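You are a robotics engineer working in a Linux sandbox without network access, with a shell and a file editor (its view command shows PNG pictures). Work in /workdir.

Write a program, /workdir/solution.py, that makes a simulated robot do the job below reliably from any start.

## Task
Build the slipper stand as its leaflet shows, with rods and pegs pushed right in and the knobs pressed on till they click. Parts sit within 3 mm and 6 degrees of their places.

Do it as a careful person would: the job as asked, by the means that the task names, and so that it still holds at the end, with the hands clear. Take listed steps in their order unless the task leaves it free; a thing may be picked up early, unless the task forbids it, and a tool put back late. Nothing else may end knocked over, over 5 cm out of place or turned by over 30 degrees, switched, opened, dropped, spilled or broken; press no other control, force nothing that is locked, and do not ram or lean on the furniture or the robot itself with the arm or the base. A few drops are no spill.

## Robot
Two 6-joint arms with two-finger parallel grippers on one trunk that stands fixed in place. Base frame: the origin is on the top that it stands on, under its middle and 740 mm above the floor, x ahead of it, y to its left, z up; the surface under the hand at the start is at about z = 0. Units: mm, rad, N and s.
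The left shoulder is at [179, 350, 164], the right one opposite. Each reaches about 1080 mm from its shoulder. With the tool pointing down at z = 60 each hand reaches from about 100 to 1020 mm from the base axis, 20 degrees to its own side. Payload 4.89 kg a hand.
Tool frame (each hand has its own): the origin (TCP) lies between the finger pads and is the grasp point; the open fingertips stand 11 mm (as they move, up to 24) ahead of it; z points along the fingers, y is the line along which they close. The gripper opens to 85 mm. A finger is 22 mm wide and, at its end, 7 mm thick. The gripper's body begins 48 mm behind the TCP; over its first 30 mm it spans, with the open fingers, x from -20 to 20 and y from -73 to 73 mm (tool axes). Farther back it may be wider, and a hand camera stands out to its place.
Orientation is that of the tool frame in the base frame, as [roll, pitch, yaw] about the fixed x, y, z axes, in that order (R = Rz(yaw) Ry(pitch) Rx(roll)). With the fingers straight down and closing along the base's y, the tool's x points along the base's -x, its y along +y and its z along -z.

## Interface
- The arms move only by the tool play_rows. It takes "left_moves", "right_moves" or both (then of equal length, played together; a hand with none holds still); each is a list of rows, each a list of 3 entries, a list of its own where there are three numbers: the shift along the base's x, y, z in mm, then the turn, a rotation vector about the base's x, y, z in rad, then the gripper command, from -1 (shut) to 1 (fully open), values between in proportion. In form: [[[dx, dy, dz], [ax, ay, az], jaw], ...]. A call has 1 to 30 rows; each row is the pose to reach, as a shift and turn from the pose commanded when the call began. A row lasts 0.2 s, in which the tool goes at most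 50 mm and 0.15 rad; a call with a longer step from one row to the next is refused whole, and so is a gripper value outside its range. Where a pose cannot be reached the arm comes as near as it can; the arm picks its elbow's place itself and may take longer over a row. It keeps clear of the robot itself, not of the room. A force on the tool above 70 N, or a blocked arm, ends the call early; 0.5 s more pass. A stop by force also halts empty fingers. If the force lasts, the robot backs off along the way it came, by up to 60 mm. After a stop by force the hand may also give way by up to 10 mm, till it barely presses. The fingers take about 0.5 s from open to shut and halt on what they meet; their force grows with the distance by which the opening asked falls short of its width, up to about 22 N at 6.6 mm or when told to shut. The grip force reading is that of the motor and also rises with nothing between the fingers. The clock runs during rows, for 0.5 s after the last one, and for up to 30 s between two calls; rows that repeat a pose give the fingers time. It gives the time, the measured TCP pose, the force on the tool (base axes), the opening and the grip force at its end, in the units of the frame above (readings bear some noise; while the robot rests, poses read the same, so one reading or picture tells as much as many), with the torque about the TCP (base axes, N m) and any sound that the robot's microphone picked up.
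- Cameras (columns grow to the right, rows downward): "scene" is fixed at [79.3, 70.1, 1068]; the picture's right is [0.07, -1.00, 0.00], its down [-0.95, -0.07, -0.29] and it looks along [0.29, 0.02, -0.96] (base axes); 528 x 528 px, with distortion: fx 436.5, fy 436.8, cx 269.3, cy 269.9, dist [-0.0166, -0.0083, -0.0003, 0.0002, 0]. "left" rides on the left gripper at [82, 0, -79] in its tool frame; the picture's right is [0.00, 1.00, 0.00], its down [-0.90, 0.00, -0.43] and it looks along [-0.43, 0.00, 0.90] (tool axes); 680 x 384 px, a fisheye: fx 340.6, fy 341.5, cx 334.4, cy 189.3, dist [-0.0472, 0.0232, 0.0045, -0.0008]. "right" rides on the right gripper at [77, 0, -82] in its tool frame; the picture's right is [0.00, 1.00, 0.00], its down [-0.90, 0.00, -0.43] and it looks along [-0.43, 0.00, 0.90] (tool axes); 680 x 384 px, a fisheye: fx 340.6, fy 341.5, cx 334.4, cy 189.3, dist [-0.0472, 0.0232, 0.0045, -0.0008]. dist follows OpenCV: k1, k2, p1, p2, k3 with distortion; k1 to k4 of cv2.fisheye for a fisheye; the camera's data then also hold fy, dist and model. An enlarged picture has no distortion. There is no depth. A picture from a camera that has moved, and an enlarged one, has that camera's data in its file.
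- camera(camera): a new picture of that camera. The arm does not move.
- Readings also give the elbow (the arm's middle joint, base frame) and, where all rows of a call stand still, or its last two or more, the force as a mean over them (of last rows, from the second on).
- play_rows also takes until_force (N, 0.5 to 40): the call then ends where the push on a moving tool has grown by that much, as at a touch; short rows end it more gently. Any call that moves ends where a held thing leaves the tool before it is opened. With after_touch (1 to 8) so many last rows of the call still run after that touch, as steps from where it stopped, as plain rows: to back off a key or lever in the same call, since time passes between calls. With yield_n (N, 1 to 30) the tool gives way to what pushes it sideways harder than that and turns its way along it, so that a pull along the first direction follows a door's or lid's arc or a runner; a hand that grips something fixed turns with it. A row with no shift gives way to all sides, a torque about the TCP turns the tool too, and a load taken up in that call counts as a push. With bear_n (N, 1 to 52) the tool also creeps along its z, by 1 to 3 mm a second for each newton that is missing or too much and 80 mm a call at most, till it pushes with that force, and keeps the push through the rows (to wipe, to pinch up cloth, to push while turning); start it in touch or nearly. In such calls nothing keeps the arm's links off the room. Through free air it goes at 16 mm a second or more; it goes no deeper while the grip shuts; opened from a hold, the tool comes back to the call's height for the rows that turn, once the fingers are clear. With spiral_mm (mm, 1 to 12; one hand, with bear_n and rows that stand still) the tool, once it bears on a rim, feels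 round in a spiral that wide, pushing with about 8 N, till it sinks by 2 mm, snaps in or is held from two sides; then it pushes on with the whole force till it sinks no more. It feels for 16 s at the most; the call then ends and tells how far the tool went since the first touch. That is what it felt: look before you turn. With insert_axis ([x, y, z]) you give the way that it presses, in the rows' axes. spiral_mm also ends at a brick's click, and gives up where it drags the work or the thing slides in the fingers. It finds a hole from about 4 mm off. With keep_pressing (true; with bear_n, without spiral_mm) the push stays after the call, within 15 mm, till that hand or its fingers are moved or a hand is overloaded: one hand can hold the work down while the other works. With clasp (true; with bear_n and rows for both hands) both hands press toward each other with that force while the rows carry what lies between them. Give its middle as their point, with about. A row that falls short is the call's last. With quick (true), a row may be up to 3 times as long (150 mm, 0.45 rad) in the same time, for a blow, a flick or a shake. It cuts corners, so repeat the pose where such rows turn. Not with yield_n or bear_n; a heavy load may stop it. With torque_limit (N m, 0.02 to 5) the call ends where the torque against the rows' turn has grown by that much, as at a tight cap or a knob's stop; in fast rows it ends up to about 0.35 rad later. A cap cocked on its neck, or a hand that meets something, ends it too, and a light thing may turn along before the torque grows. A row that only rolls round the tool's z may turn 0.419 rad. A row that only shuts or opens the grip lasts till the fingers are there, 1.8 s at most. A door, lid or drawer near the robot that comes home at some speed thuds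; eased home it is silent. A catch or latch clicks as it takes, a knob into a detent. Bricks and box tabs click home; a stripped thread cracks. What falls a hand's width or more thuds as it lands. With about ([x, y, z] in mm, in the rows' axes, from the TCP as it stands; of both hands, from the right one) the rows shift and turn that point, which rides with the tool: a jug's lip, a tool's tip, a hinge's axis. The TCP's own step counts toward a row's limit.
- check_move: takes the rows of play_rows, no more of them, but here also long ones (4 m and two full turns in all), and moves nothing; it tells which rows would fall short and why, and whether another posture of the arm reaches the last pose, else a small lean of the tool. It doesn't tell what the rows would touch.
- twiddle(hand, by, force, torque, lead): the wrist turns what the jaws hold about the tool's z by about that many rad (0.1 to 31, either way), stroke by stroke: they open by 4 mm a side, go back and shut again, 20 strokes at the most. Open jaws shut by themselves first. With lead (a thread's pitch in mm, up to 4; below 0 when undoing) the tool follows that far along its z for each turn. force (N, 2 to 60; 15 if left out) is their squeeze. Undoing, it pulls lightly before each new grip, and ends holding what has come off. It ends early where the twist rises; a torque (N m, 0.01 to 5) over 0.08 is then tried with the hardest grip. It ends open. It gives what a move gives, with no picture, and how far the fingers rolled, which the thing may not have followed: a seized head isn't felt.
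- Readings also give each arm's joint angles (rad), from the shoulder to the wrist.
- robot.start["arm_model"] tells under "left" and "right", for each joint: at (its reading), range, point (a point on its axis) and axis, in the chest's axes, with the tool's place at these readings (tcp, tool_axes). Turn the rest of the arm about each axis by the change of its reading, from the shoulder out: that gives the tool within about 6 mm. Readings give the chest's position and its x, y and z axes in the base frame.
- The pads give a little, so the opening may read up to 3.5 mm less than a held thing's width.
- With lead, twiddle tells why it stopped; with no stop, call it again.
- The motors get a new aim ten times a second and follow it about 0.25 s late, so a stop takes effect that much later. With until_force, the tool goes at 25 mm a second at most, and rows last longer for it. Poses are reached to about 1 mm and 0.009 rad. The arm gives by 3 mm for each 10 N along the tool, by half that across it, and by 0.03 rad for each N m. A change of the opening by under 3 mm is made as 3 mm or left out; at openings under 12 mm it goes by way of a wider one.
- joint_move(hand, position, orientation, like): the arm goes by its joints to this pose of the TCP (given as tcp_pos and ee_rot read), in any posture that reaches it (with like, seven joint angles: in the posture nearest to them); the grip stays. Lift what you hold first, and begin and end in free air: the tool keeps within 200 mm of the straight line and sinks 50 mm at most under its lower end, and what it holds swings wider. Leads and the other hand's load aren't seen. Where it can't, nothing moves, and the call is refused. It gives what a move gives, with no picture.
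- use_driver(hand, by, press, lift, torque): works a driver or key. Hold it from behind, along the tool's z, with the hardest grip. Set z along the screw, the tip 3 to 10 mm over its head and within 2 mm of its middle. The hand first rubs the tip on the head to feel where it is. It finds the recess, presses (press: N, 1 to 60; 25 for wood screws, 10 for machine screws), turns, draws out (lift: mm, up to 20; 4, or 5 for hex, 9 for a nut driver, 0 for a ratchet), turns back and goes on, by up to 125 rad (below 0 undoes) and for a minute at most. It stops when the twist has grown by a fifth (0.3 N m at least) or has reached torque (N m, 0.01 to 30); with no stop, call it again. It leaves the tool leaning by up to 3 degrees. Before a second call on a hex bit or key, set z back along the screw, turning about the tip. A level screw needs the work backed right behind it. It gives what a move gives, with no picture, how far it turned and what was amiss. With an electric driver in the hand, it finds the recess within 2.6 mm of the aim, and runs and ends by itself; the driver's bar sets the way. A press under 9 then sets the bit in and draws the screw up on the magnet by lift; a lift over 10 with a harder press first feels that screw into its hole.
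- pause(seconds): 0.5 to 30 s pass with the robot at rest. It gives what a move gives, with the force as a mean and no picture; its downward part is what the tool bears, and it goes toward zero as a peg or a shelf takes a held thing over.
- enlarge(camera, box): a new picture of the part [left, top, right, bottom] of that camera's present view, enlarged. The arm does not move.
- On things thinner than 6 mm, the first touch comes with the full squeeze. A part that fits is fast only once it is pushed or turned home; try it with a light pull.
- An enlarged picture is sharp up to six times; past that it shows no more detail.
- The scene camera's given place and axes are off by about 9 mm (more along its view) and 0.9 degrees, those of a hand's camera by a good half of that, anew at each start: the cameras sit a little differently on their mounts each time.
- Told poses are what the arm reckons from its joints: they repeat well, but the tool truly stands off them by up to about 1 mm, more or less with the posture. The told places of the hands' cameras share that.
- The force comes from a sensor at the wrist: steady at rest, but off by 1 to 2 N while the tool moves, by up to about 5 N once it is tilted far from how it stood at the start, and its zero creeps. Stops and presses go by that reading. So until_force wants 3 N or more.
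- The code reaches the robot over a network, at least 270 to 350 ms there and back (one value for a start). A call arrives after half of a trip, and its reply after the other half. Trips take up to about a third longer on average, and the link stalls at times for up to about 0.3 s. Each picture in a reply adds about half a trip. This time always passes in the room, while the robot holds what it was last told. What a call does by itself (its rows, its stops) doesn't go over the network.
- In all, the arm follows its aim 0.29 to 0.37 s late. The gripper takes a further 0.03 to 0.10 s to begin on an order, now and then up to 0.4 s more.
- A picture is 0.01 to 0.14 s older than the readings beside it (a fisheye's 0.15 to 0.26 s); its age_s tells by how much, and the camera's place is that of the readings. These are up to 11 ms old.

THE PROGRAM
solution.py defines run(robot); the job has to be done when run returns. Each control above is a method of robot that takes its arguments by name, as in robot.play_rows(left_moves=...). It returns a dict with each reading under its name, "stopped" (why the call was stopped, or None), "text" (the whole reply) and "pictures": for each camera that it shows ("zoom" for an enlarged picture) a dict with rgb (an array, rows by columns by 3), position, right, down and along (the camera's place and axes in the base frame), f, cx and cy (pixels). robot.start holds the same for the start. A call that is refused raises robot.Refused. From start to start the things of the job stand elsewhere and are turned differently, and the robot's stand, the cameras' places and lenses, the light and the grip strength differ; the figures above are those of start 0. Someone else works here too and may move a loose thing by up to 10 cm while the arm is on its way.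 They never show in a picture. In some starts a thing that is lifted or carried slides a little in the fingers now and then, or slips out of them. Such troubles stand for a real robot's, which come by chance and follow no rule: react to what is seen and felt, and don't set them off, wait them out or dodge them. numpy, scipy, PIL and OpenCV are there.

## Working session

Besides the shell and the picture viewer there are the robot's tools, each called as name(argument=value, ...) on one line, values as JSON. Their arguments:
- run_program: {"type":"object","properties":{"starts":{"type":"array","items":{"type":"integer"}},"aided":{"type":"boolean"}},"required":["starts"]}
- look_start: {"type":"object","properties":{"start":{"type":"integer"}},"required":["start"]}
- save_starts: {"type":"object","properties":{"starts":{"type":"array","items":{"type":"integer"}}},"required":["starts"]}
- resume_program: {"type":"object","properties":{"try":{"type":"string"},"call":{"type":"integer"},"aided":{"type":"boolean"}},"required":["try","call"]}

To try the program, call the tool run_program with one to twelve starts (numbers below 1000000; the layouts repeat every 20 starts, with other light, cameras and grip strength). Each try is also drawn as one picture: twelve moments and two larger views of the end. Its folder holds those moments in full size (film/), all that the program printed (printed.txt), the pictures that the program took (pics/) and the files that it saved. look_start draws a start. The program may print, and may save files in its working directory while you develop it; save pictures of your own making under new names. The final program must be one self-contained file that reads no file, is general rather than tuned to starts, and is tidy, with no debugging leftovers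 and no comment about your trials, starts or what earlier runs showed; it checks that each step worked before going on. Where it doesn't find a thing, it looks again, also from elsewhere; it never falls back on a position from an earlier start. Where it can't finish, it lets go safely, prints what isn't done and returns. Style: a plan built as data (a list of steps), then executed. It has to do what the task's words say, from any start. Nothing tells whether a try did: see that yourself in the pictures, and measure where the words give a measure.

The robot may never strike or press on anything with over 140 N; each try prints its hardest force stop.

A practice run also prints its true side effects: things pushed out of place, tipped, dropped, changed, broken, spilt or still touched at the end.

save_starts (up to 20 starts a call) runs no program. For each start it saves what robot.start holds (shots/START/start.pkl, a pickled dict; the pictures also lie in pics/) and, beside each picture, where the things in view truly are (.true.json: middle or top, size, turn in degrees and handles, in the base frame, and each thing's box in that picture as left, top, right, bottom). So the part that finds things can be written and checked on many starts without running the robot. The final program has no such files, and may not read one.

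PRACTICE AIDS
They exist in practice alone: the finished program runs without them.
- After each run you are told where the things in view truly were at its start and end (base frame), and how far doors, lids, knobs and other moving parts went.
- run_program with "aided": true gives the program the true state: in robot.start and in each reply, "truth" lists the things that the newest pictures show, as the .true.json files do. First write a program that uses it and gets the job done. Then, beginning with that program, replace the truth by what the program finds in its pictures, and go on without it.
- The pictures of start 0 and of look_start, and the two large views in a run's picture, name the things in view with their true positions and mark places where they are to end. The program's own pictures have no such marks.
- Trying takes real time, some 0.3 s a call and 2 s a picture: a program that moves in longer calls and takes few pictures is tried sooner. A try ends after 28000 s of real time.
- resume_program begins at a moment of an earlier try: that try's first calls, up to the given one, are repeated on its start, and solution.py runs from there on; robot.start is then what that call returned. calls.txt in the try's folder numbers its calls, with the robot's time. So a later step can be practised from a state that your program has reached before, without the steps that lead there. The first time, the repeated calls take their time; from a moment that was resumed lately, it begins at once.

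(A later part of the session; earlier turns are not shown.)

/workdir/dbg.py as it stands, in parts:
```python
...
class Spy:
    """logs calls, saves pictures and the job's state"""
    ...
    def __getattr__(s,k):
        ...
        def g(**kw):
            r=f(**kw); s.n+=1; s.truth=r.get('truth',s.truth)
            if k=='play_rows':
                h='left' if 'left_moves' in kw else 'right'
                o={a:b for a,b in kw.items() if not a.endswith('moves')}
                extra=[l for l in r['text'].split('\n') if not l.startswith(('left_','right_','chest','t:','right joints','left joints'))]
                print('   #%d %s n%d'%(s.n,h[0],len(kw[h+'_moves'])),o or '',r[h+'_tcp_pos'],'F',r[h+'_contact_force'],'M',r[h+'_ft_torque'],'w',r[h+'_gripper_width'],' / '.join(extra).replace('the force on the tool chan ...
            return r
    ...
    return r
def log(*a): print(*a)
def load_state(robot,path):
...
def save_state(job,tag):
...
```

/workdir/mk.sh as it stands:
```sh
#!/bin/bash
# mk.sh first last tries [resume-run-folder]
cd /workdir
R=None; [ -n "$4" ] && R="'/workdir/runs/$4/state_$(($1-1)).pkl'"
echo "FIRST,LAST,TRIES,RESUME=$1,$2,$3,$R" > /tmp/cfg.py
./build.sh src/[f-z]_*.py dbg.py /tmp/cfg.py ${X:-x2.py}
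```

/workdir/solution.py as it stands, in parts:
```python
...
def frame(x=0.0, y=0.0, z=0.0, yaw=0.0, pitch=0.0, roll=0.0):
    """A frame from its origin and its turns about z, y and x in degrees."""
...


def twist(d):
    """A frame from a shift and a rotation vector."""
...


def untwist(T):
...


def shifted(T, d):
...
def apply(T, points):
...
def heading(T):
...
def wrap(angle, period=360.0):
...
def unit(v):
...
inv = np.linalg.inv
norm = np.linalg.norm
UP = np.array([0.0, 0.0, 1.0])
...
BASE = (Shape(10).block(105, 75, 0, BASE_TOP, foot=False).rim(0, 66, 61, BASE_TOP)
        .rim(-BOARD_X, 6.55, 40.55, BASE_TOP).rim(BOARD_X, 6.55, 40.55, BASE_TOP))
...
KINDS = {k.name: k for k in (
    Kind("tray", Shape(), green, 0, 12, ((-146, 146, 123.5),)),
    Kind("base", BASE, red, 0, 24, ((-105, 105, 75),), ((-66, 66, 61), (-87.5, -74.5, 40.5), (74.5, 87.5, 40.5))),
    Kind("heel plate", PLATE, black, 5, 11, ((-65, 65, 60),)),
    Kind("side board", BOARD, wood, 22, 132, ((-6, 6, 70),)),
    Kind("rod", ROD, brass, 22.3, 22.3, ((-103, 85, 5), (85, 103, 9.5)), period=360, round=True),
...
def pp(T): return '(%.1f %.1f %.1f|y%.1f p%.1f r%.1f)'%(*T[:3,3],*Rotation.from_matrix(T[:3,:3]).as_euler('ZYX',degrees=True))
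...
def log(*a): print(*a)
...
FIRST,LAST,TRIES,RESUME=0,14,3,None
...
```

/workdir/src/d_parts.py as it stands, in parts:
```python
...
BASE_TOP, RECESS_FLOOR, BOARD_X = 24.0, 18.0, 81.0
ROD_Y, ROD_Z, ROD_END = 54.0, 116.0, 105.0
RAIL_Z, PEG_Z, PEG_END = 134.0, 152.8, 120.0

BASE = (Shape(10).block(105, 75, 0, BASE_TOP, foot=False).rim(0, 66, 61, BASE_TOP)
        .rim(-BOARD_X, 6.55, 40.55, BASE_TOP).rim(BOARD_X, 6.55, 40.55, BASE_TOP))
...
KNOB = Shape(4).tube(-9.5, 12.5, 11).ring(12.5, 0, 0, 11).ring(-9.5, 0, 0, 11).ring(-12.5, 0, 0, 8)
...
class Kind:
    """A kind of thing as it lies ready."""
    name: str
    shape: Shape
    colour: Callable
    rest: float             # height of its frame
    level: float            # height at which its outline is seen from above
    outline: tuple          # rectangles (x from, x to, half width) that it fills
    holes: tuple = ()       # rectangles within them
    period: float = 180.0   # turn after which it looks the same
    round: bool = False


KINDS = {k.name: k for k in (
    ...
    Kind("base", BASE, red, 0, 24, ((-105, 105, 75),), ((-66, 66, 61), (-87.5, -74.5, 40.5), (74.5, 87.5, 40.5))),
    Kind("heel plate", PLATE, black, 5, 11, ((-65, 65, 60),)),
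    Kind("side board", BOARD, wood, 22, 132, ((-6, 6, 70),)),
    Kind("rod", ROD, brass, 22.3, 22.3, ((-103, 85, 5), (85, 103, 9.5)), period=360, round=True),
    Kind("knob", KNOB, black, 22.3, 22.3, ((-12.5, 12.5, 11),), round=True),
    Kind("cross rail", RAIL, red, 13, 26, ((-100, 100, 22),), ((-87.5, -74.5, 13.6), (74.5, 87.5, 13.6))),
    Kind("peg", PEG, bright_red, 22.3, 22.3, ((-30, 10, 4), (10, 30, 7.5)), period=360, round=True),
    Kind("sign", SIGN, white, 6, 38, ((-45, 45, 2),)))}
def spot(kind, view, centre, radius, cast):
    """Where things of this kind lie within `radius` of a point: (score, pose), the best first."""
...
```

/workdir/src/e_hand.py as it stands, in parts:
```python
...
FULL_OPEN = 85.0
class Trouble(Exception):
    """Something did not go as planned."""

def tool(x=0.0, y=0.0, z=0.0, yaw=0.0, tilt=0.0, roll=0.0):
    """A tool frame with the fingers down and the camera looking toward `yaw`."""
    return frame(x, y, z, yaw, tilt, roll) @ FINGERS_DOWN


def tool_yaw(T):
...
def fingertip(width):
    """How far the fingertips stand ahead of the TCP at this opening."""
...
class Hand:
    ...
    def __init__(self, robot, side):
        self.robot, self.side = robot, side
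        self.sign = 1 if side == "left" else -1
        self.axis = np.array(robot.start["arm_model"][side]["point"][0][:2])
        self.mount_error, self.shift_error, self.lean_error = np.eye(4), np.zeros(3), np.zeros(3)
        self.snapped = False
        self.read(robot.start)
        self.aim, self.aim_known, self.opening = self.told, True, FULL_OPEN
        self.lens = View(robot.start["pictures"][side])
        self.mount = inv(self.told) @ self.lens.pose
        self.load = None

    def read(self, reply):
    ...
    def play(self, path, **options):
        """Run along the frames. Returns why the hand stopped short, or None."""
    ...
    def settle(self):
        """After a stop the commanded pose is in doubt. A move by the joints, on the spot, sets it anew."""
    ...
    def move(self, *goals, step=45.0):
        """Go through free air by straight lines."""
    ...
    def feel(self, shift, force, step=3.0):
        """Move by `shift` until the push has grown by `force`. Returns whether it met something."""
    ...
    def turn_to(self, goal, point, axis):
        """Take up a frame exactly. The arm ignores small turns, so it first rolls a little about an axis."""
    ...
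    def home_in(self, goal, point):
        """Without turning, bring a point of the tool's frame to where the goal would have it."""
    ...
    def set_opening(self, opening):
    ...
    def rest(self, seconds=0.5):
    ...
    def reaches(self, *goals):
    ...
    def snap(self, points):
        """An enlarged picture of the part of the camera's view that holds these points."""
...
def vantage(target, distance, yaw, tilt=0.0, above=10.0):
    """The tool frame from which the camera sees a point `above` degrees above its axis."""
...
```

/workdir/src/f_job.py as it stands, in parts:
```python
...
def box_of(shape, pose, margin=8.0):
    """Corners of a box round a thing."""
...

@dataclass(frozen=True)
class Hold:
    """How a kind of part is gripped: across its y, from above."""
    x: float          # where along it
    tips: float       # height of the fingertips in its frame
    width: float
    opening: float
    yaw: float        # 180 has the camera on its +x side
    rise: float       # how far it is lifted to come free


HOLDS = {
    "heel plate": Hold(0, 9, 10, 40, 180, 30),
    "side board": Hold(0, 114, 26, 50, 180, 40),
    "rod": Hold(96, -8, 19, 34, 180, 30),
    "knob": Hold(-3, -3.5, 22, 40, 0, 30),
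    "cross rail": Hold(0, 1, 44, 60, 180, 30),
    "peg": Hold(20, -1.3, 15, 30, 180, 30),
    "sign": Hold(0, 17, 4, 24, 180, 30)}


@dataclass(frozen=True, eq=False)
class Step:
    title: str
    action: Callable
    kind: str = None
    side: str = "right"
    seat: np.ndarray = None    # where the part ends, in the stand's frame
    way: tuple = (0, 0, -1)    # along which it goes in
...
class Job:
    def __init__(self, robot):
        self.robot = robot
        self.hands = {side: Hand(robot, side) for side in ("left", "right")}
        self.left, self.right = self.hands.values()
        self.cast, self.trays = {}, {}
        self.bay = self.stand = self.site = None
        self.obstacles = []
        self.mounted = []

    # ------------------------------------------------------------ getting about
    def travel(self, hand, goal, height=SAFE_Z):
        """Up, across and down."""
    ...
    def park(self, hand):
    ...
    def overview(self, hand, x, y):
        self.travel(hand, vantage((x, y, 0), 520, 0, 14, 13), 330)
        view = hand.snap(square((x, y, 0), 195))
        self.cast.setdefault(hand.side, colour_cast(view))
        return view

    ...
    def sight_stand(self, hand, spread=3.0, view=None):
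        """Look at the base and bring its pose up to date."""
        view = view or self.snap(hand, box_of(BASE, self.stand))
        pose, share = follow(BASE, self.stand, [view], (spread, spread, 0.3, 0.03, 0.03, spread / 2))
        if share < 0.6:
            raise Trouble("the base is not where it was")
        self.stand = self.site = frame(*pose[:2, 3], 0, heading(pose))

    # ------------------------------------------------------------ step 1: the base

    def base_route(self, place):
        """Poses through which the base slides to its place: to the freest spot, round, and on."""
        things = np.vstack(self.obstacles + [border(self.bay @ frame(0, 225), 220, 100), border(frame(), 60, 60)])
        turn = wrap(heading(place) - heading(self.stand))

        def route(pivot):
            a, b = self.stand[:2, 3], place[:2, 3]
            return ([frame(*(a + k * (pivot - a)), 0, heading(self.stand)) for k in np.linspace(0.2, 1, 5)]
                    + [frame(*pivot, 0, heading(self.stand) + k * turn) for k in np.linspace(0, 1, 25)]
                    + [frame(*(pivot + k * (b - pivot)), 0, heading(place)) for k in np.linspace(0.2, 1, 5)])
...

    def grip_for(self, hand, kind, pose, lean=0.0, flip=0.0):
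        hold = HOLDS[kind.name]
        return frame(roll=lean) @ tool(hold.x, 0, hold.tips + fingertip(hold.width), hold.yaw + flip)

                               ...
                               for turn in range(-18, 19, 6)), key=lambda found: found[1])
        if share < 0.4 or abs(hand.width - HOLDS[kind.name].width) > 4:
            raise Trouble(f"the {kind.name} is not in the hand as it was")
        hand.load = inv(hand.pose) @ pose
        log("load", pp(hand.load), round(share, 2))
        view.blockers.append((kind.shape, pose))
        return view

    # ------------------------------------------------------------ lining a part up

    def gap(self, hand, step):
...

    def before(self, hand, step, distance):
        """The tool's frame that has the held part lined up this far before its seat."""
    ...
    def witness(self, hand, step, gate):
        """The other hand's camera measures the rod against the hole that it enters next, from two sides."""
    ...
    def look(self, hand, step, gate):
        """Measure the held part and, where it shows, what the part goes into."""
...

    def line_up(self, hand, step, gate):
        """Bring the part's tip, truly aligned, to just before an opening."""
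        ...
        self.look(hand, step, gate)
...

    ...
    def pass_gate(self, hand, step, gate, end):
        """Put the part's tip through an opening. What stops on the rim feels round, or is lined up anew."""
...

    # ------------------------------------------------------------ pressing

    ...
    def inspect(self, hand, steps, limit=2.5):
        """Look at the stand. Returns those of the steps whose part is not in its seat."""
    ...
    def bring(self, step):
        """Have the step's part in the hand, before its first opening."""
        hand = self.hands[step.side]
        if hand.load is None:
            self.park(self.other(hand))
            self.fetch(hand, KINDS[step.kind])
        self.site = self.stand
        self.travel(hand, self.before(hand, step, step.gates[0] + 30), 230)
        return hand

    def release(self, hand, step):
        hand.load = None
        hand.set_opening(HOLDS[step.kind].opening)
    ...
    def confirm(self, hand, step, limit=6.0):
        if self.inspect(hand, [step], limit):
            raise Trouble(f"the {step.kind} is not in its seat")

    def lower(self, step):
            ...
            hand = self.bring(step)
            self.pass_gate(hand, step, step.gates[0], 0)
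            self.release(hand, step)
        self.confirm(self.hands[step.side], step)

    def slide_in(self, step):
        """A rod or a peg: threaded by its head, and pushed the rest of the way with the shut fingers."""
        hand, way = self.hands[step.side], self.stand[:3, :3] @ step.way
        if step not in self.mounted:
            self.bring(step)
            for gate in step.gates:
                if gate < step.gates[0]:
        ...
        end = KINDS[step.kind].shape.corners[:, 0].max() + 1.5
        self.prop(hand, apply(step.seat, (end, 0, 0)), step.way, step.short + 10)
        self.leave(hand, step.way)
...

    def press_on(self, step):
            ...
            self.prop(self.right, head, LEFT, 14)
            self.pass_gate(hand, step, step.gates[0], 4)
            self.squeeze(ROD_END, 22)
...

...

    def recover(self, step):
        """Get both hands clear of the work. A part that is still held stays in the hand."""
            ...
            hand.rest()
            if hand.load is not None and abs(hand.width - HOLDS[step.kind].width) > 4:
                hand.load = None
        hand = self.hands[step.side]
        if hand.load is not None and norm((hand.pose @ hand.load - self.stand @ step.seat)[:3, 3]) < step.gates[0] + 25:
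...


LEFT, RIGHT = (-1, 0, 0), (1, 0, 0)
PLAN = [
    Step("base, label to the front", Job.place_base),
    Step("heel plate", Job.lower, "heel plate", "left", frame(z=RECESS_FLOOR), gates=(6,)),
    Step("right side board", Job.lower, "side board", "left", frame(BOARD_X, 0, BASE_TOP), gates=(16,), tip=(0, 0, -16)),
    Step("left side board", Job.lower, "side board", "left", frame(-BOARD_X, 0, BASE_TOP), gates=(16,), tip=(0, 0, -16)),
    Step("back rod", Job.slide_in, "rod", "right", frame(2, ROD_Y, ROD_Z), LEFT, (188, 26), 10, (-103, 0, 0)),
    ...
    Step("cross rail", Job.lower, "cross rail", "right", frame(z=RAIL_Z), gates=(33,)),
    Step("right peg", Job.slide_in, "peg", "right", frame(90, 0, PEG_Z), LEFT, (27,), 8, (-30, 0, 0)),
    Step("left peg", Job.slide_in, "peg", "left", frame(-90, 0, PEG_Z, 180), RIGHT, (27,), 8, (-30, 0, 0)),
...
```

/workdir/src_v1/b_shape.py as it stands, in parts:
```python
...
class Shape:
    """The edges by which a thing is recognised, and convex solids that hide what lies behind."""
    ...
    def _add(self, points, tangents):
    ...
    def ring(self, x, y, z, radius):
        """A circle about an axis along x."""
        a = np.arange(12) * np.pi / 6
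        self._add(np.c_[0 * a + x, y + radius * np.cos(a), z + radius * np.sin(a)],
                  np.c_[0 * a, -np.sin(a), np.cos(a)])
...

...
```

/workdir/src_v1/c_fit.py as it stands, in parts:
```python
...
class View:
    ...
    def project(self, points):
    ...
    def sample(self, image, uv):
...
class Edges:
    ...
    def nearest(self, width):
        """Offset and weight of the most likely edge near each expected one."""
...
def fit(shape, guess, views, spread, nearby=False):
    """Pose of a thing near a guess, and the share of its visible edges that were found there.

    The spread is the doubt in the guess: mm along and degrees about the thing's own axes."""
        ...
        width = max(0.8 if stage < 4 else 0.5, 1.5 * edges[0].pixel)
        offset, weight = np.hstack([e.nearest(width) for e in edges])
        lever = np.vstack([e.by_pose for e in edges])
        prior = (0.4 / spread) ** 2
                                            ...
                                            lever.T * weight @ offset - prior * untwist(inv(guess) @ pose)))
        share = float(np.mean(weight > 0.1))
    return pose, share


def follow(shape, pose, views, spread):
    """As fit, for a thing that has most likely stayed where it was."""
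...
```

View /tmp/m.png

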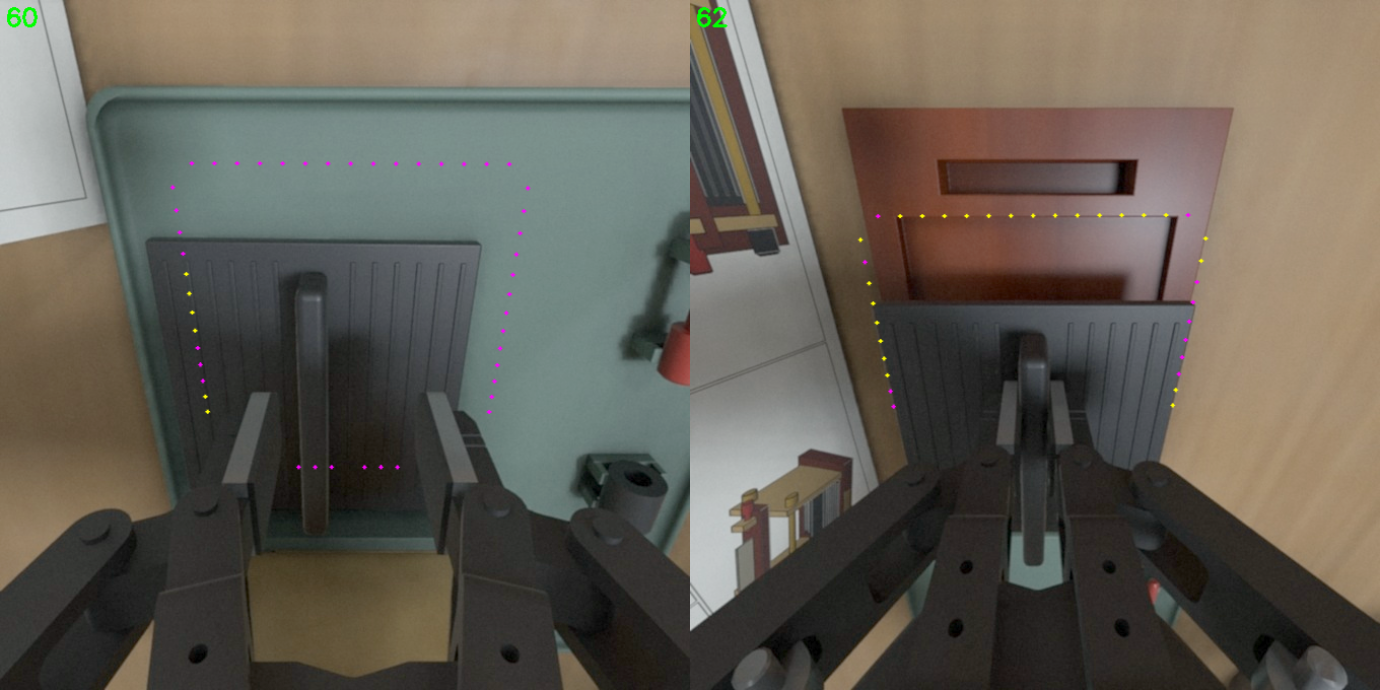

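```bash
cd /workdir && rm -rf src_v2 && cp -r src src_v2
python - <<'E'
import re
def sub(path, old, new, count=1):
    s=open(path).read(); assert old in s, (path, old[:60]); open(path,'w').write(s.replace(old,new,count))
# shapes: denser rings
sub('src/b_shape.py','''        a = np.arange(12) * np.pi / 6
        self._add(''','''        a = np.linspace(0, 2 * np.pi, max(12, round(2.5 * np.pi * radius / self.step)), endpoint=False)
        self._add(''')
# fit: every view has to bear it out
sub('src/c_fit.py','''    """Pose of a thing near a guess, and the share of its visible edges that were found there.
''','''    """Pose of a thing near a guess, and the share of its visible edges that the worst view shows there.
''')
sub('src/c_fit.py','''        offset, weight = np.hstack([e.nearest(width) for e in edges])
''','''        matches = [e.nearest(width) for e in edges]
        offset, weight = np.hstack(matches)
''')
sub('src/c_fit.py','''share = float(np.mean(weight > 0.1))''','''share = min(float(np.mean(w > 0.1)) for _, w in matches)''')
# kinds
sub('src/d_parts.py','''    period: float = 180.0   # turn after which it looks the same
    round: bool = False
''','''    period: float = 180.0   # turn after which it looks the same
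    round: bool = False
    lying: float = None     # height of its frame over a flat top on which it has come to lie
''')
sub('src/d_parts.py','''((-65, 65, 60),)),''','''((-65, 65, 60),), lying=0),''')
sub('src/d_parts.py','''(85, 103, 9.5)), period=360, round=True),''','''(85, 103, 9.5)), period=360, round=True, lying=7.4),''')
sub('src/d_parts.py','''((-12.5, 12.5, 11),), round=True),''','''((-12.5, 12.5, 11),), round=True, lying=11),''')
sub('src/d_parts.py','''((-87.5, -74.5, 13.6), (74.5, 87.5, 13.6))),
    Kind("peg"''','''((-87.5, -74.5, 13.6), (74.5, 87.5, 13.6)), lying=0),
    Kind("peg"''')
sub('src/d_parts.py','''(10, 30, 7.5)), period=360, round=True),''','''(10, 30, 7.5)), period=360, round=True, lying=7),''')
sub('src/d_parts.py','''RAIL_Z, PEG_Z, PEG_END = 134.0, 152.8, 120.0
''','''RAIL_Z, PEG_Z, PEG_END = 134.0, 152.8, 120.0
TRAY_FLOOR = 5.0
''')
sub('src/e_hand.py','''        self.load = None
''','''        self.load = self.taken_at = None
''')

s=open('src/f_job.py').read()
a=s.index('@dataclass(frozen=True)\nclass Hold'); b=s.index('@dataclass(frozen=True, eq=False)')
s=s[:a]+'''@dataclass(frozen=True)
class Hold:
    """How a kind of part is gripped from above."""
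    x: float          # where along it
    tips: float       # height of the fingertips in its frame
    width: float
    opening: float
    yaws: tuple       # 180 has the camera on its +x side; at 90 the fingers take it by its ends

    def frames(self, leans):
        """The tool's frames in the part's frame, the most upright first."""
        return [frame(roll=lean) @ tool(self.x, 0, self.tips + fingertip(self.width), yaw)
                for lean in leans for yaw in self.yaws]


HOLDS = {
    "heel plate": Hold(0, 9, 10, 40, (180,)),
    "side board": Hold(0, 114, 26, 50, (180,)),
    "rod": Hold(96, -10.5, 19, 32, (180,)),
    "knob": Hold(-3, -10, 22, 40, (0,)),
    "cross rail": Hold(0, 1, 44, 60, (180,)),
    "peg": Hold(6.5, -9, 15, 27, (180,)),
    "sign": Hold(0, 17, 4, 24, (180,))}
KNOB_BY_ENDS = Hold(0, -9, 25, 40, (90, -90))
LEANS = (0, 8, -8, 14, -14, 20, -20, 28, -28, 36, -36, 44, -44)


'''+s[b:]
a=s.index('    def grip_for'); b=s.index('    # ------------------------------------------------------------ lining a part up')
s=s[:a]+'''    def grip_for(self, hand, kind, pose, hold):
        """The most upright grip on the part that the arm reaches."""
        for grip in hold.frames(LEANS if kind.round else (0,)):
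            if hand.reaches(pose @ grip @ frame(z=-150), pose @ grip):
                log("grip", pp(grip), round(norm((pose @ grip)[:2, 3] - hand.axis)))
                return grip
        raise Trouble(f"the {kind.name} is out of reach")

    def locate(self, hand, kind, rough, eye):
        """The true pose of a part that was spotted from `eye`, at whatever height it lies; or None."""
        views, middle = [], rough[:3, 3] + UP * (kind.level - kind.rest)
        for aside in (-45, 45):
            over = middle + (max(0, 300 - middle[0]) / 2 + aside, aside * hand.sign * -0.5, 0)
            self.travel(hand, vantage(over, 300, 0, 14, 13), 230)
            views.append(self.snap(hand, box_of(kind.shape, rough, 25)))
        guesses = [(rough, (4, 4, 1.5, 0.3, 0.3, 4))]
        if kind.lying is not None:
            ray = (middle - eye) / (middle - eye)[2]
            for top, roll in itertools.product((TRAY_FLOOR, 0, 13, BASE_TOP), (0,) if kind.round else (0, 18, -18)):
                guess = shifted(rough, ray * (top + kind.lying - rough[2, 3])) @ frame(roll=roll)
                guesses.append((guess, (4, 4, 3, 0.3 if kind.round else 4, 3, 4)))
        best, best_share = None, 0.42
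        for guess, spread in guesses:
            pose, share = fit(kind.shape, guess, views, spread)
            if share > best_share + 0.08:
                best, best_share = pose, share
            if best_share > 0.75:
                break
        return best

    def places(self, hand):
        """Where to look for a part: in its tray, where something was lost, and all over this side of the table."""
        tray = self.trays[hand.side][:2, 3]
        return [tray, tray] + self.losses[::-1] + [apply(self.bay, (-hand.sign * x, y, 0))[:2] for x, y in (
            (100, -120), (380, 200), (380, -180), (600, 0), (-200, -100))]

    def find(self, hand, kind, places):
        """The pose of a loose part of this kind, or None."""
        for centre in places:
            view = self.overview(hand, *centre)
            found = spot(kind, view, centre, 200, self.cast[hand.side])
            log("found", kind.name, [(round(s, 2), pp(T)) for s, T in found if s > 0.3])
            found = [(s < found[0][0] - 0.15, hand.sign * T[1, 3], T) for s, T in found if s > 0.45 and not self.on_leaflet(T)]
            for _, _, rough in sorted(found, key=lambda f: f[:2]):
                rough = rough @ frame(yaw=180 * (kind.period == 180 and rough[1, 0] > 0))
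                pose = self.locate(hand, kind, rough, view.eye)
                if pose is not None:
                    return pose
        return None

    def on_leaflet(self, pose):
        x, y, _ = apply(inv(self.bay), pose[:3, 3])
        return abs(x) < 260 and y > 135

    def take(self, hand, kind, pose, hold):
        """Grip a part and lift it. It is looked at again on the way, since it may have been moved."""
        pose = level(pose, kind)
        grip = self.grip_for(hand, kind, pose, hold)
        hand.opening = hold.opening
        hand.move(pose @ grip @ frame(z=-150), pose @ grip @ frame(z=-45))
        seen, share = fit(kind.shape, pose, [hand.snap(box_of(kind.shape, pose, 15))], (2, 2, 0.3, 0.3, 0.5, 1.5))
        if share < 0.45:
            raise Trouble(f"the {kind.name} is not where it was")
        pose = level(seen, kind)
        hand.move(pose @ grip @ frame(z=-30))
        if hand.feel(30 * (pose @ grip)[:3, 2], 5, 5):
            log("touched early", untwist(inv(pose @ grip) @ hand.pose))
            if norm((hand.pose - pose @ grip)[:3, 3]) > 8:
                raise Trouble(f"the fingers do not get round the {kind.name}")
            hand.move(hand.goal @ frame(z=-1.5))
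        if fit(kind.shape, seen, [hand.snap(box_of(kind.shape, seen))], (1, 1, 0.3, 0.3, 0.5, 0.5))[1] < 0.35:
            raise Trouble(f"the {kind.name} is not where it was")
        hand.set_opening(0)
        log("width", hand.width, "force", hand.force)
        hand.taken_at, hand.load = hand.goal, inv(grip)
        hand.load[[0, 2], 3] = (inv(hand.pose) @ pose)[[0, 2], 3]
        hand.move(shifted(hand.goal, 40 * UP), step=10)
        hand.rest()
        log("width", hand.width, "force", hand.force, hand.torque, "load", pp(hand.load))
        if abs(hand.width - hold.width) > 3:
            raise Trouble(f"the {kind.name} is not in the hand")

    def put_down(self, hand, goal):
        """Set the held part down where the tool's frame `goal` has it resting, and let go."""
        self.travel(hand, shifted(goal, 35 * UP), 100 if norm((goal - hand.goal)[:2, 3]) < 250 else 230)
        hand.feel(-40 * UP, 4, 4)
        pose, hand.load = hand.pose @ hand.load, None
        hand.set_opening(hand.width + 15)
        hand.move(hand.goal @ frame(z=-40))
        return pose

    def bore_shows(self, hand, pose):
        """Whether the knob's end at -x is the open one."""
        hand.move(vantage(pose[:3, 3], 190, heading(pose), -15, -5))
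        view = hand.snap(box_of(KNOB, pose))
        face, _ = fit(KNOB, pose, [view], (1.5, 1.5, 0.3, 0.3, 0.3, 1.5))
        middle, round_it = (np.median(view.sample(view.tones, view.project(apply(face, Shape().ring(-12.5, 0, 0, r).points[None]))))
                            for r in (2.5, 6.7))
        log("bore", middle, round_it)
        return middle < 0.85 * round_it

    def fetch(self, hand, kind):
        """A knob is first moved from its cradle to the tray's floor, where the fingers get well round it."""
        pose = self.find(hand, kind, self.places(hand))
        if pose is None:
            raise Trouble(f"no {kind.name} is to be seen")
        if kind.shape is KNOB:
            self.take(hand, kind, pose, KNOB_BY_ENDS)
            place = self.trays[hand.side] @ frame(60, 25, TRAY_FLOOR + kind.lying)
            pose = self.put_down(hand, place @ KNOB_BY_ENDS.frames((0,))[int(abs(tool_yaw(hand.goal)) > 90)])
            pose = frame(*pose[:2, 3], place[2, 3], heading(place))
            pose = self.locate(hand, kind, pose, pose[:3, 3] + 300 * UP)
            if pose is None:
                raise Trouble("the knob is not where it was put")
            pose = level(pose, kind) @ frame(yaw=180 * self.bore_shows(hand, level(pose, kind)))
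        self.take(hand, kind, pose, HOLDS[kind.name])

    def sight_load(self, hand, kind, also=np.zeros((0, 3))):
        """Look at the part in the hand and bring its place there up to date."""
        view = self.snap(hand, np.vstack([box_of(kind.shape, hand.pose @ hand.load), also]))
        along = 0.4 if kind.shape is KNOB else 3
        pose, share = follow(kind.shape, hand.pose @ hand.load, [view], (along, 0.5, 3, 0.3, 3, 0.5))
        if share < 0.5:
            pose, share = max((fit(kind.shape, hand.pose @ frame(pitch=turn) @ hand.load, [view], (5, 0.5, 5, 0.3, 3, 0.5))
                               for turn in range(-18, 19, 6)), key=lambda found: found[1])
        if share < 0.4 or abs(hand.width - HOLDS[kind.name].width) > 3:
            raise Trouble(f"the {kind.name} is not in the hand as it was")
        hand.load = inv(hand.pose) @ pose
        log("load", pp(hand.load), round(share, 2))
        view.blockers.append((kind.shape, pose))
        return view

'''+s[b:]
s=s.replace('''@dataclass(frozen=True)
class Hold:''','''def level(pose, kind):
    """A part's pose without its roll, and without a pitch that is too slight to matter."""
    pitch = -np.degrees(np.arcsin(pose[2, 0]))
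    return frame(*pose[:3, 3], heading(pose), pitch * (abs(pitch) > 2))


@dataclass(frozen=True)
class Hold:''').replace('def level(pose, kind)','def level(pose)')
s=re.sub(r'level\((\w+), kind\)',r'level(\1)',s)
s=s.replace('''        self.obstacles = []
        self.mounted = []
''','''        self.obstacles, self.mounted, self.losses = [], [], []
''')
s=s.replace('''        self.travel(hand, vantage((x, y, 0), 520, 0, 14, 13), 330)
''','''        low, high = sorted(T[1, 3] for T in self.trays.values()) if self.bay is not None else (y, y)
        self.travel(hand, vantage((max(x, 220), np.clip(y, low, high), 0), 520, 0, 14, 13), 330)
''')
# lining up and going in
a=s.index('    def line_up'); b=s.index('    # ------------------------------------------------------------ pressing')
s=s[:a]+'''    def line_up(self, hand, step, gate, raised):
        """Bring the part's tip, truly aligned, to just before an opening."""
        tip, way = np.array(step.tip), self.stand[:3, :3] @ step.way
        self.look(hand, step, gate)
        for _ in range(3):
            hand.turn_to(self.before(hand, step, gate + 9), apply(hand.load, tip), way)
            self.look(hand, step, gate)
            if norm(untwist(inv(self.before(hand, step, gate)) @ hand.pose)[3:]) < 0.03:
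                break
        for distance in (5.5, 2):
            if hand.home_in(shifted(self.before(hand, step, gate + distance), raised * UP), apply(hand.load, tip)):
                break
        log("lined", pp(inv(self.site) @ hand.pose @ hand.load), apply(inv(self.site) @ hand.pose @ hand.load, tip))

    def swing(self, hand, step, gate):
        """Swing a rod about the hole that it is in, till its tip points at the other one."""
        way = self.stand[:3, :3] @ step.way
        for _ in range(3):
            self.witness(hand, step, gate)
            rod, gap = hand.pose @ hand.load, self.gap(hand, step)
            miss = apply(self.stand @ step.seat, step.tip) - gap * way - apply(rod, step.tip)
            log("miss", miss)
            if norm(miss) < 1.3:
                break
            arm = step.gates[0] - 6 - gap
            pivot = np.array(step.tip) + (arm, 0, 0)
            about = frame(*apply(rod, pivot))
            hand.turn_to(about @ twist(np.r_[0, 0, 0, np.cross(way, miss) / arm]) @ inv(about) @ hand.goal,
                         apply(hand.load, pivot), way)

    def advance(self, hand, step, gap):
        """Push the part on until it is this far from its seat, giving way to what presses on it from the side."""
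        way = self.stand[:3, :3] @ step.way
        for _ in range(4):
            hand.feel(way * (self.gap(hand, step) - (gap or -3)), 5, 6)
            log("part", pp(inv(self.site) @ hand.pose @ hand.load), round(self.gap(hand, step), 1))
            if self.gap(hand, step) < gap + 2.5:
                return True
            if step.way[2]:
                break
            hand.rest()
            aside = np.cross(way, np.cross(hand.force - hand.idle, way))
            log("aside", aside)
            if norm(aside) < 1.5:
                break
            hand.move(shifted(hand.goal, unit(aside)))
        return False

    def withdraw(self, hand, step, gap):
        hand.feel(self.stand[:3, :3] @ step.way * min(0, self.gap(hand, step) - gap), 15, 6)

    def enter(self, hand, step, end):
        """Put the part's tip through its first opening. What stops on the rim feels round, or is lined up anew."""
        gate = step.gates[0]
        for raised in (0, 0, 0) if step.way[2] else (0, 1.5, -1.5):
            self.line_up(hand, step, gate, raised)
            if self.advance(hand, step, end):
                return
            if step.way[2]:
                hand.play([hand.goal] * 5, bear_n=10, spiral_mm=3)
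                log("spiral", pp(inv(self.site) @ hand.pose @ hand.load), round(self.gap(hand, step), 1))
                if self.gap(hand, step) < end + 2.5:
                    return
            elif self.gap(hand, step) < gate - 9:
                return
            self.withdraw(hand, step, gate + 12)
            hand.settle()
        raise Trouble(f"the {step.kind} does not go in")

    def cross(self, hand, step):
        """Push a rod on, across the stand and into the far board."""
        gate, other = step.gates[1], self.other(hand)
        other.move(shifted(other.goal, self.stand[:3, :3] @ step.way * (step.gates[0] - gate)))
        if not self.advance(hand, step, gate + 10):
            raise Trouble("the rod is stuck")
        for _ in range(3):
            self.swing(hand, step, gate)
            self.advance(hand, step, step.short)
            if self.gap(hand, step) < gate - 8:
                return
            self.withdraw(hand, step, gate + 10)
        raise Trouble("the rod does not go into the far board")

'''+s[b:]
s=s.replace('''        self.travel(hand, self.before(hand, step, step.gates[0] + 30), 230)
        return hand
''','''        self.travel(hand, self.before(hand, step, step.gates[0] + 30), 230)
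        hand.rest()
        hand.idle = hand.force
        return hand
''')
s=s.replace('''            self.pass_gate(hand, step, step.gates[0], 0)
''','''            self.enter(hand, step, 0)
''').replace('self.pass_gate(hand, step, step.gates[0], 4)','self.enter(hand, step, 4)')
a=s.index('            for gate in step.gates:'); b=s.index('            self.release(hand, step)\n            self.park(self.other(hand))')
s=s[:a]+'''            self.enter(hand, step, max(step.short, step.gates[0] - 20))
            if step.gates[1:]:
                self.cross(hand, step)
'''+s[b:]
s=s.replace('''        hand, way = self.hands[step.side], self.stand[:3, :3] @ step.way
        if step not in self.mounted:
            self.bring(step)''','''        hand = self.hands[step.side]
        if step not in self.mounted:
            self.bring(step)''')
s=s.replace("step.way, step.short + 10)","step.way, 28)")
s=s.replace("(27,), 8, (-30","(27,), 16.5, (-30")
s=s.replace('''            if hand.load is not None and abs(hand.width - HOLDS[step.kind].width) > 4:
                hand.load = None
''','''            if hand.load is not None and hand.width < HOLDS[step.kind].width - 3:
                hand.load = None
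                self.losses.append(hand.pose[:2, 3])
''')
open('src/f_job.py','w').write(s)
sub('src/e_hand.py','''        self.load = self.taken_at = None
''','''        self.load = self.taken_at = None
        self.idle = self.force
''')
E
./mk.sh 0 14 3 && python -c "
import ast;ast.parse(open('/workdir/solution.py').read())"; grep -n "pass_gate" src/*.py
```

```text
(no output)
```

```bash
cd /workdir && python - <<'E'
s=open('src/f_job.py').read()
def rep(old,new):
    global s
    assert old in s, old[:70]
    s=s.replace(old,new,1)
rep('''        for aside in (-45, 45):
            over = middle + (max(0, 300 - middle[0]) / 2 + aside, aside * hand.sign * -0.5, 0)
            self.travel(hand, vantage(over, 300, 0, 14, 13), 230)
''','''        tilt = np.clip((420 - middle[0]) / 9, 5, 24)
        for yaw, more in ((0, -8), (-25 * hand.sign, 9)):
            self.travel(hand, vantage(middle, 320, yaw, tilt + more, 13), 200)
''')
rep('''    def put_down(self, hand, goal):
        """Set the held part down where the tool's frame `goal` has it resting, and let go."""
        self.travel(hand, shifted(goal, 35 * UP), 100 if norm((goal - hand.goal)[:2, 3]) < 250 else 230)
''','''    def put_down(self, hand, goal, height=230.0):
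        """Set the held part down where the tool's frame `goal` has it resting, and let go."""
        self.travel(hand, shifted(goal, 35 * UP), height)
''')
rep('''            pose = self.put_down(hand, place @ KNOB_BY_ENDS.frames((0,))[int(abs(tool_yaw(hand.goal)) > 90)])
''','''            goal = place @ KNOB_BY_ENDS.frames((0,))[int(abs(tool_yaw(hand.goal)) > 90)]
            pose = self.put_down(hand, goal, 80 if norm((pose - self.trays[hand.side])[:2, 3]) < 170 else 230)
''')
rep('''        hand.taken_at, hand.load = hand.goal, inv(grip)
''','''        hand.taken_at, hand.hold, hand.load = hand.goal, hold, inv(grip)
''')
rep('''        if share < 0.6:
            raise Trouble("the base is not where it was")
        self.stand = self.site = frame(*pose[:2, 3], 0, heading(pose))
''','''        if share < 0.6:
            raise Moved("the base is not where it was")
        self.stand = self.site = frame(*pose[:2, 3], 0, heading(pose))

    def find_stand(self, hand):
        """Find the stand again after it has been moved."""
        self.park(self.other(hand))
        view = self.overview(hand, *self.stand[:2, 3])
        found = spot(KINDS["base"], view, self.stand[:2, 3], 130, self.cast[hand.side])[:2]
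        found = [T @ frame(yaw=180 * round(wrap(heading(self.stand) - heading(T)) / 180)) for _, T in found]
        pose, share = max((fit(BASE, T, [view], (4, 4, 0.3, 0.03, 0.03, 3)) for T in found + [self.stand]), key=lambda f: f[1])
        log("stand", pp(pose), share)
        self.stand = frame(*pose[:2, 3], 0, heading(pose))
        self.inspect(hand, [])
''')
rep('''        if self.inspect(hand, [step], limit):
            raise Trouble(f"the {step.kind} is not in its seat")
''','''        """Check the step's part. If it has come to lie beside its seat, it is to be fetched from there."""
        if self.inspect(hand, [step], limit):
            beside = self.stand[:2, 3]
            stray = self.find(hand, KINDS[step.kind], [beside])
            if stray is not None and abs(apply(inv(self.bay), stray[:3, 3])[0]) < 180 and (
                    norm((stray - self.stand @ step.seat)[:3, 3]) > 3):
                self.mounted.remove(step)
                self.losses.append(beside)
            raise Trouble(f"the {step.kind} is not in its seat")
''')
a=s.index('    def recover(self, step):'); b=s.index('LEFT, RIGHT = ')
s=s[:a]+'''    def clear(self, step):
        """Get both hands clear of the work. A part that is still held stays in the hand."""
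        for hand in self.hands.values():
            hand.rest()
            if hand.load is not None and hand.width < hand.hold.width - 3:
                hand.load = None
                self.losses.append(hand.pose[:2, 3])
        hand = self.hands[step.side]
        if hand.load is not None and norm((hand.pose @ hand.load - self.stand @ step.seat)[:3, 3]) < step.gates[0] + 25:
            self.withdraw(hand, step, step.gates[0] + 30)
        for hand in self.hands.values():
            if hand.load is None and hand.pose[2, 3] < 220:
                hand.set_opening(min(FULL_OPEN, hand.width + 8))
                hand.feel(UP * (230 - hand.pose[2, 3]), 15, 6)

    def recover(self, step, trouble, keep):
        """After a failure: hands clear, a held part kept for another try or else put back, the stand found again."""
        self.clear(step)
        hand = self.hands[step.side]
        if hand.load is not None and not (keep and hand.hold is HOLDS[step.kind]):
            self.put_down(hand, hand.taken_at)
        if isinstance(trouble, Moved) and step is not PLAN[0]:
            self.find_stand(hand if hand.load is None else self.other(hand))

    def perform(self, step):
        """Do a step, in a few attempts if need be. Returns whether it was done."""
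        for keep in (True, False, True, False):
            log("=== step", PLAN.index(step), step.title)
            try:
                step.action(self, step)
                return True
            except (Trouble, self.robot.Refused) as trouble:
                print(f"{step.title}: {trouble}")
                log("TROUBLE", trouble)
                try:
                    self.recover(step, trouble, keep)
                except (Trouble, self.robot.Refused) as further:
                    print(f"{step.title}: {further}")
                    log("TROUBLE in recovery", further)
        return False


'''+s[b:]
open('src/f_job.py','w').write(s)
s=open('src/e_hand.py').read()
rep('''def tool(x=0.0''','''class Moved(Trouble):
    """The stand is no longer where it was."""


def tool(x=0.0''')
rep("self.load = self.taken_at = None","self.load = self.hold = self.taken_at = None")
open('src/e_hand.py','w').write(s)
E
cat > x2.py <<'E'
def run(robot):
    import traceback
    job=Job(Spy(robot)) if not RESUME else load_state(Spy(robot),RESUME)
    try:
        for i,step in enumerate(PLAN):
            if i<FIRST or i>LAST: continue
            if not job.perform(step): OUT.append('GAVE UP'); break
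            save_state(job,str(i))
    except Exception: print(traceback.format_exc()[-900:]); OUT.append('CRASH')
    print(' '*3000); print(OUT)
E
python - <<'E'
s=open('/workdir/dbg.py').read()
s=s.replace("def log(*a): print(*a)","""OUT=[]; _step=[0]
def log(*a):
    print(*a)
    if a[0]=='=== step': _step[0]=a[1]
    if str(a[0]).startswith('TROUBLE'): OUT.append('%d:%s'%(_step[0],str(a[1]).replace('the ','')[:60]))""")
s=s.replace("'chest','t:',","'chest','t:','head pan',")
open('/workdir/dbg.py','w').write(s)
E
./mk.sh 0 14 3; python -m pyflakes solution.py 2>/dev/null | head; python -c "
import ast;ast.parse(open('/workdir/solution.py').read())"
```

```text
(no output)
```

run_program(starts=[14,8,1,5])

```text
start 14: the program ran to its end; ended at 145 s after 87 calls; force stops 0; side effects: none; picture: runs/028_start14/film.png
truly, at the start (base frame, mm): slipper stand base middle [186.0, -14.0, 12.0], turned -102.0 degrees; heel plate middle [313.0, 254.0, 20.0], turned -90.0 degrees; cross rail middle [319.0, -295.0, 19.0], turned 90.0 degrees; slipper sign middle [361.0, -256.0, 22.0], turned -90.0 degrees; side board middle [307.0, 427.0, 86.0], turned -90.0 degrees; brass rod middle [180.0, -318.0, 22.0], turned 0.0 degrees; locking peg middle [188.0, 234.0, 22.0], turned -179.0 degrees; side board middle [307.0, 366.0, 86.0], turned -90.0 degrees; brass rod middle [225.0, -318.0, 22.0], turned 0.0 degrees; locking peg middle [361.0, -396.0, 22.0], turned -172.0 degrees; rod knob middle [188.0, 397.0, 22.0], turned 0.0 degrees; rod knob middle [188.0, 327.0, 22.0], turned 0.0 degrees; slipper stand leaflet middle [495.0, 0.0, 133.0], turned -90.0 degrees; rod tray middle [273.0, -316.0, 10.0], turned -90.0 degrees
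truly, at the end (base frame, mm): slipper stand base middle [283.0, 3.0, 12.0], turned -89.0 degrees; heel plate middle [284.0, 4.0, 33.0], turned -89.0 degrees; cross rail middle [319.0, -295.0, 19.0], turned 90.0 degrees; slipper sign middle [361.0, -256.0, 22.0], turned -90.0 degrees; side board middle [307.0, 427.0, 86.0], turned -90.0 degrees; brass rod middle [180.0, -318.0, 22.0], turned 0.0 degrees; locking peg middle [188.0, 234.0, 22.0], turned -180.0 degrees; side board middle [307.0, 366.0, 86.0], turned -90.0 degrees; brass rod middle [225.0, -318.0, 22.0], turned 0.0 degrees; locking peg middle [361.0, -396.0, 22.0], turned -172.0 degrees; rod knob middle [188.0, 397.0, 22.0], turned 0.0 degrees; rod knob middle [188.0, 327.0, 22.0], turned 0.0 degrees; slipper stand leaflet middle [495.0, 0.0, 133.0], turned -90.0 degrees; rod tray middle [273.0, -316.0, 10.0], turned -90.0 degrees; board tray middle [272.0, 315.0, 11.0], turned -90.0 degrees
                                                                                                                                                                                                                                                                                                                                                                                                                                                                                                                                                                                                                                                                                                                                                                                                                                                                                                                                                                                                                                                                                                                                                                                                                                                                                                                                                                                                                                                                                  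                                                                                                                                                                                                                                                                                                                                                                                                                                                                                                                                                                                                                                                                                                                                                                                                                                                                                                                                                                                                                                                                                                       
['CRASH']

start 8: the program ran to its end; ended at 159 s after 99 calls; force stops 0; side effects: none; picture: runs/028_start8/film.png
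truly, at the start (base frame, mm): slipper stand base middle [263.0, 92.0, 12.0], turned 21.0 degrees; heel plate middle [453.0, 352.0, 20.0], turned -95.0 degrees; cross rail middle [378.0, -214.0, 20.0], turned -95.0 degrees; slipper sign middle [453.0, -161.0, 22.0], turned -95.0 degrees; side board middle [464.0, 523.0, 86.0], turned -95.0 degrees; brass rod middle [268.0, -206.0, 22.0], turned -5.0 degrees; locking peg middle [327.0, 343.0, 22.0], turned 175.0 degrees; side board middle [459.0, 463.0, 86.0], turned -95.0 degrees; brass rod middle [313.0, -210.0, 22.0], turned -5.0 degrees; locking peg middle [440.0, -300.0, 22.0], turned -177.0 degrees; rod knob middle [343.0, 505.0, 22.0], turned -5.0 degrees; rod knob middle [336.0, 435.0, 22.0], turned -5.0 degrees; slipper stand leaflet middle [611.0, 81.0, 133.0], turned -95.0 degrees; rod tray middle [360.0, -212.0, 10.0], turned -95.0 degrees; board tray middle [419.0, 415.0, 11.0], turned -95.0 degrees
truly, at the end (base frame, mm): slipper stand base middle [400.0, 104.0, 12.0], turned -96.0 degrees; heel plate middle [400.0, 104.0, 33.0], turned -96.0 degrees; cross rail middle [378.0, -214.0, 20.0], turned -95.0 degrees; slipper sign middle [453.0, -161.0, 22.0], turned -95.0 degrees; side board middle [464.0, 523.0, 86.0], turned -95.0 degrees; brass rod middle [268.0, -206.0, 22.0], turned -5.0 degrees; locking peg middle [327.0, 343.0, 22.0], turned 175.0 degrees; side board middle [459.0, 463.0, 86.0], turned -95.0 degrees; brass rod middle [313.0, -210.0, 22.0], turned -5.0 degrees; locking peg middle [440.0, -300.0, 22.0], turned -177.0 degrees; rod knob middle [343.0, 505.0, 22.0], turned -5.0 degrees; rod knob middle [336.0, 435.0, 22.0], turned -5.0 degrees; slipper stand leaflet middle [611.0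, 81.0, 133.0], turned -95.0 degrees; rod tray middle [360.0, -212.0, 10.0], turned -95.0 degrees; board tray middle [419.0, 415.0, 11.0], turned -95.0 degrees
                                                                                                                                                                                                                                                                                                                                                                                                                                                                                                                                                                                                                                                                                                                                                                                                                                                                                                                                                                                                                                                                                                                                                                                                                                                                                                                                                                                                                                                                                                                                                                                                                                                                                                                                                                                                                                                                                                                                                                                                                                                                                                                                                                                                                                                                                                                                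                                                                                                                                                                                                                                                         
['CRASH']

start 1: the program ran to its end; ended at 215 s after 127 calls; force stops 0; side effects: none; picture: runs/028_start1/film.png
truly, at the start (base frame, mm): slipper stand base middle [236.0, 58.0, 12.0], turned -25.0 degrees; heel plate middle [409.0, 282.0, 20.0], turned -87.0 degrees; cross rail middle [424.0, -205.0, 19.0], turned -72.0 degrees; slipper sign middle [487.0, -224.0, 22.0], turned -87.0 degrees; side board middle [394.0, 454.0, 86.0], turned -87.0 degrees; brass rod middle [310.0, -297.0, 22.0], turned 3.0 degrees; locking peg middle [285.0, 255.0, 22.0], turned -176.0 degrees; side board middle [397.0, 394.0, 86.0], turned -87.0 degrees; brass rod middle [355.0, -294.0, 22.0], turned 3.0 degrees; locking peg middle [495.0, -364.0, 22.0], turned -169.0 degrees; rod knob middle [277.0, 417.0, 22.0], turned 4.0 degrees; rod knob middle [281.0, 347.0, 22.0], turned 4.0 degrees; slipper stand leaflet middle [605.0, 38.0, 133.0], turned -87.0 degrees; rod tray middle [402.0, -289.0, 10.0], turned -87.0 degrees; board tray middle [365.0, 340.0, 11.0], turned -87.0 degrees
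truly, at the end (base frame, mm): slipper stand base middle [398.0, 23.0, 12.0], turned -89.0 degrees; heel plate middle [398.0, 23.0, 33.0], turned -89.0 degrees; cross rail middle [424.0, -205.0, 19.0], turned -72.0 degrees; slipper sign middle [487.0, -224.0, 22.0], turned -87.0 degrees; side board middle [394.0, 454.0, 86.0], turned -87.0 degrees; brass rod middle [310.0, -297.0, 22.0], turned 3.0 degrees; locking peg middle [285.0, 255.0, 22.0], turned -176.0 degrees; side board middle [397.0, 394.0, 86.0], turned -87.0 degrees; brass rod middle [355.0, -294.0, 22.0], turned 3.0 degrees; locking peg middle [495.0, -364.0, 22.0], turned -169.0 degrees; rod knob middle [277.0, 417.0, 22.0], turned 4.0 degrees; rod knob middle [281.0, 347.0, 22.0], turned 4.0 degrees; slipper stand leaflet middle [605.0, 38.0, 133.0], turned -87.0 degrees; rod tray middle [402.0, -289.0, 10.0], turned -87.0 degrees; board tray middle [365.0, 340.0, 11.0], turned -87.0 degrees
                                                                                                                                                                                                                                                                                                                                                                                                                                                                                                                                                                                                                                                                                                                                                                                                                                                                                                                                                                                                                                                                                                                                                                                                                                                                                                                                                                                                                                                                              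                                                                                                                                                                                                                                                                                                                                                                                                                                                                                                                                                                                                                                                                                                                                                                                                                                                                                                                                                                                                                                                                             
['0:base is not where it was', 'CRASH']

start 5: the program ran to its end; ended at 204 s after 118 calls; force stops 1, the hardest at 70 N; side effects: none; picture: runs/028_start5/film.png
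truly, at the start (base frame, mm): slipper stand base middle [220.0, 78.0, 12.0], turned -74.0 degrees; heel plate middle [381.0, 322.0, 20.0], turned -93.0 degrees; cross rail middle [340.0, -333.0, 19.0], turned -92.0 degrees; slipper sign middle [398.0, -190.0, 22.0], turned -93.0 degrees; side board middle [387.0, 494.0, 86.0], turned -94.0 degrees; brass rod middle [214.0, -241.0, 22.0], turned -3.0 degrees; locking peg middle [255.0, 310.0, 22.0], turned 177.0 degrees; side board middle [383.0, 435.0, 86.0], turned -93.0 degrees; brass rod middle [259.0, -243.0, 22.0], turned -3.0 degrees; locking peg middle [390.0, -329.0, 22.0], turned -175.0 degrees; rod knob middle [266.0, 472.0, 22.0], turned -3.0 degrees; rod knob middle [262.0, 403.0, 22.0], turned -3.0 degrees; slipper stand leaflet middle [547.0, 57.0, 133.0], turned -93.0 degrees; board tray middle [345.0, 385.0, 11.0], turned -94.0 degrees; rod tray middle [307.0, -244.0, 10.0], turned -93.0 degrees
truly, at the end (base frame, mm): slipper stand base middle [337.0, 70.0, 12.0], turned -94.0 degrees; heel plate middle [336.0, 70.0, 33.0], turned -94.0 degrees; cross rail middle [340.0, -333.0, 19.0], turned -92.0 degrees; slipper sign middle [398.0, -190.0, 22.0], turned -93.0 degrees; side board middle [387.0, 494.0, 86.0], turned -94.0 degrees; brass rod middle [214.0, -241.0, 22.0], turned -3.0 degrees; locking peg middle [255.0, 310.0, 22.0], turned 177.0 degrees; side board middle [383.0, 435.0, 86.0], turned -93.0 degrees; brass rod middle [259.0, -243.0, 22.0], turned -3.0 degrees; locking peg middle [390.0, -329.0, 22.0], turned -175.0 degrees; rod knob middle [266.0, 472.0, 22.0], turned -3.0 degrees; rod knob middle [262.0, 403.0, 22.0], turned -3.0 degrees; slipper stand leaflet middle [547.0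, 57.0, 133.0], turned -93.0 degrees; rod tray middle [307.0, -244.0, 10.0], turned -93.0 degrees; board tray middle [345.0, 385.0, 11.0], turned -94.0 degrees
                                                                                                                                                                                                                                                                                                                                                                                                                                                                                                                                                                                                                                                                                                                                                                                                                                                                                                                                                                                                                                                                                                                                                                                                                                                                                                                                                                                                                                                                                                                                                                                                                                                                                                                                                                                                                                                                                                                                                                                                                                                                                                                                                                                                                                                                                                                                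                                                                                                                                                                                       
['0:right hand was stopped: stopped in row 8 (right hand): force', 'CRASH']
```

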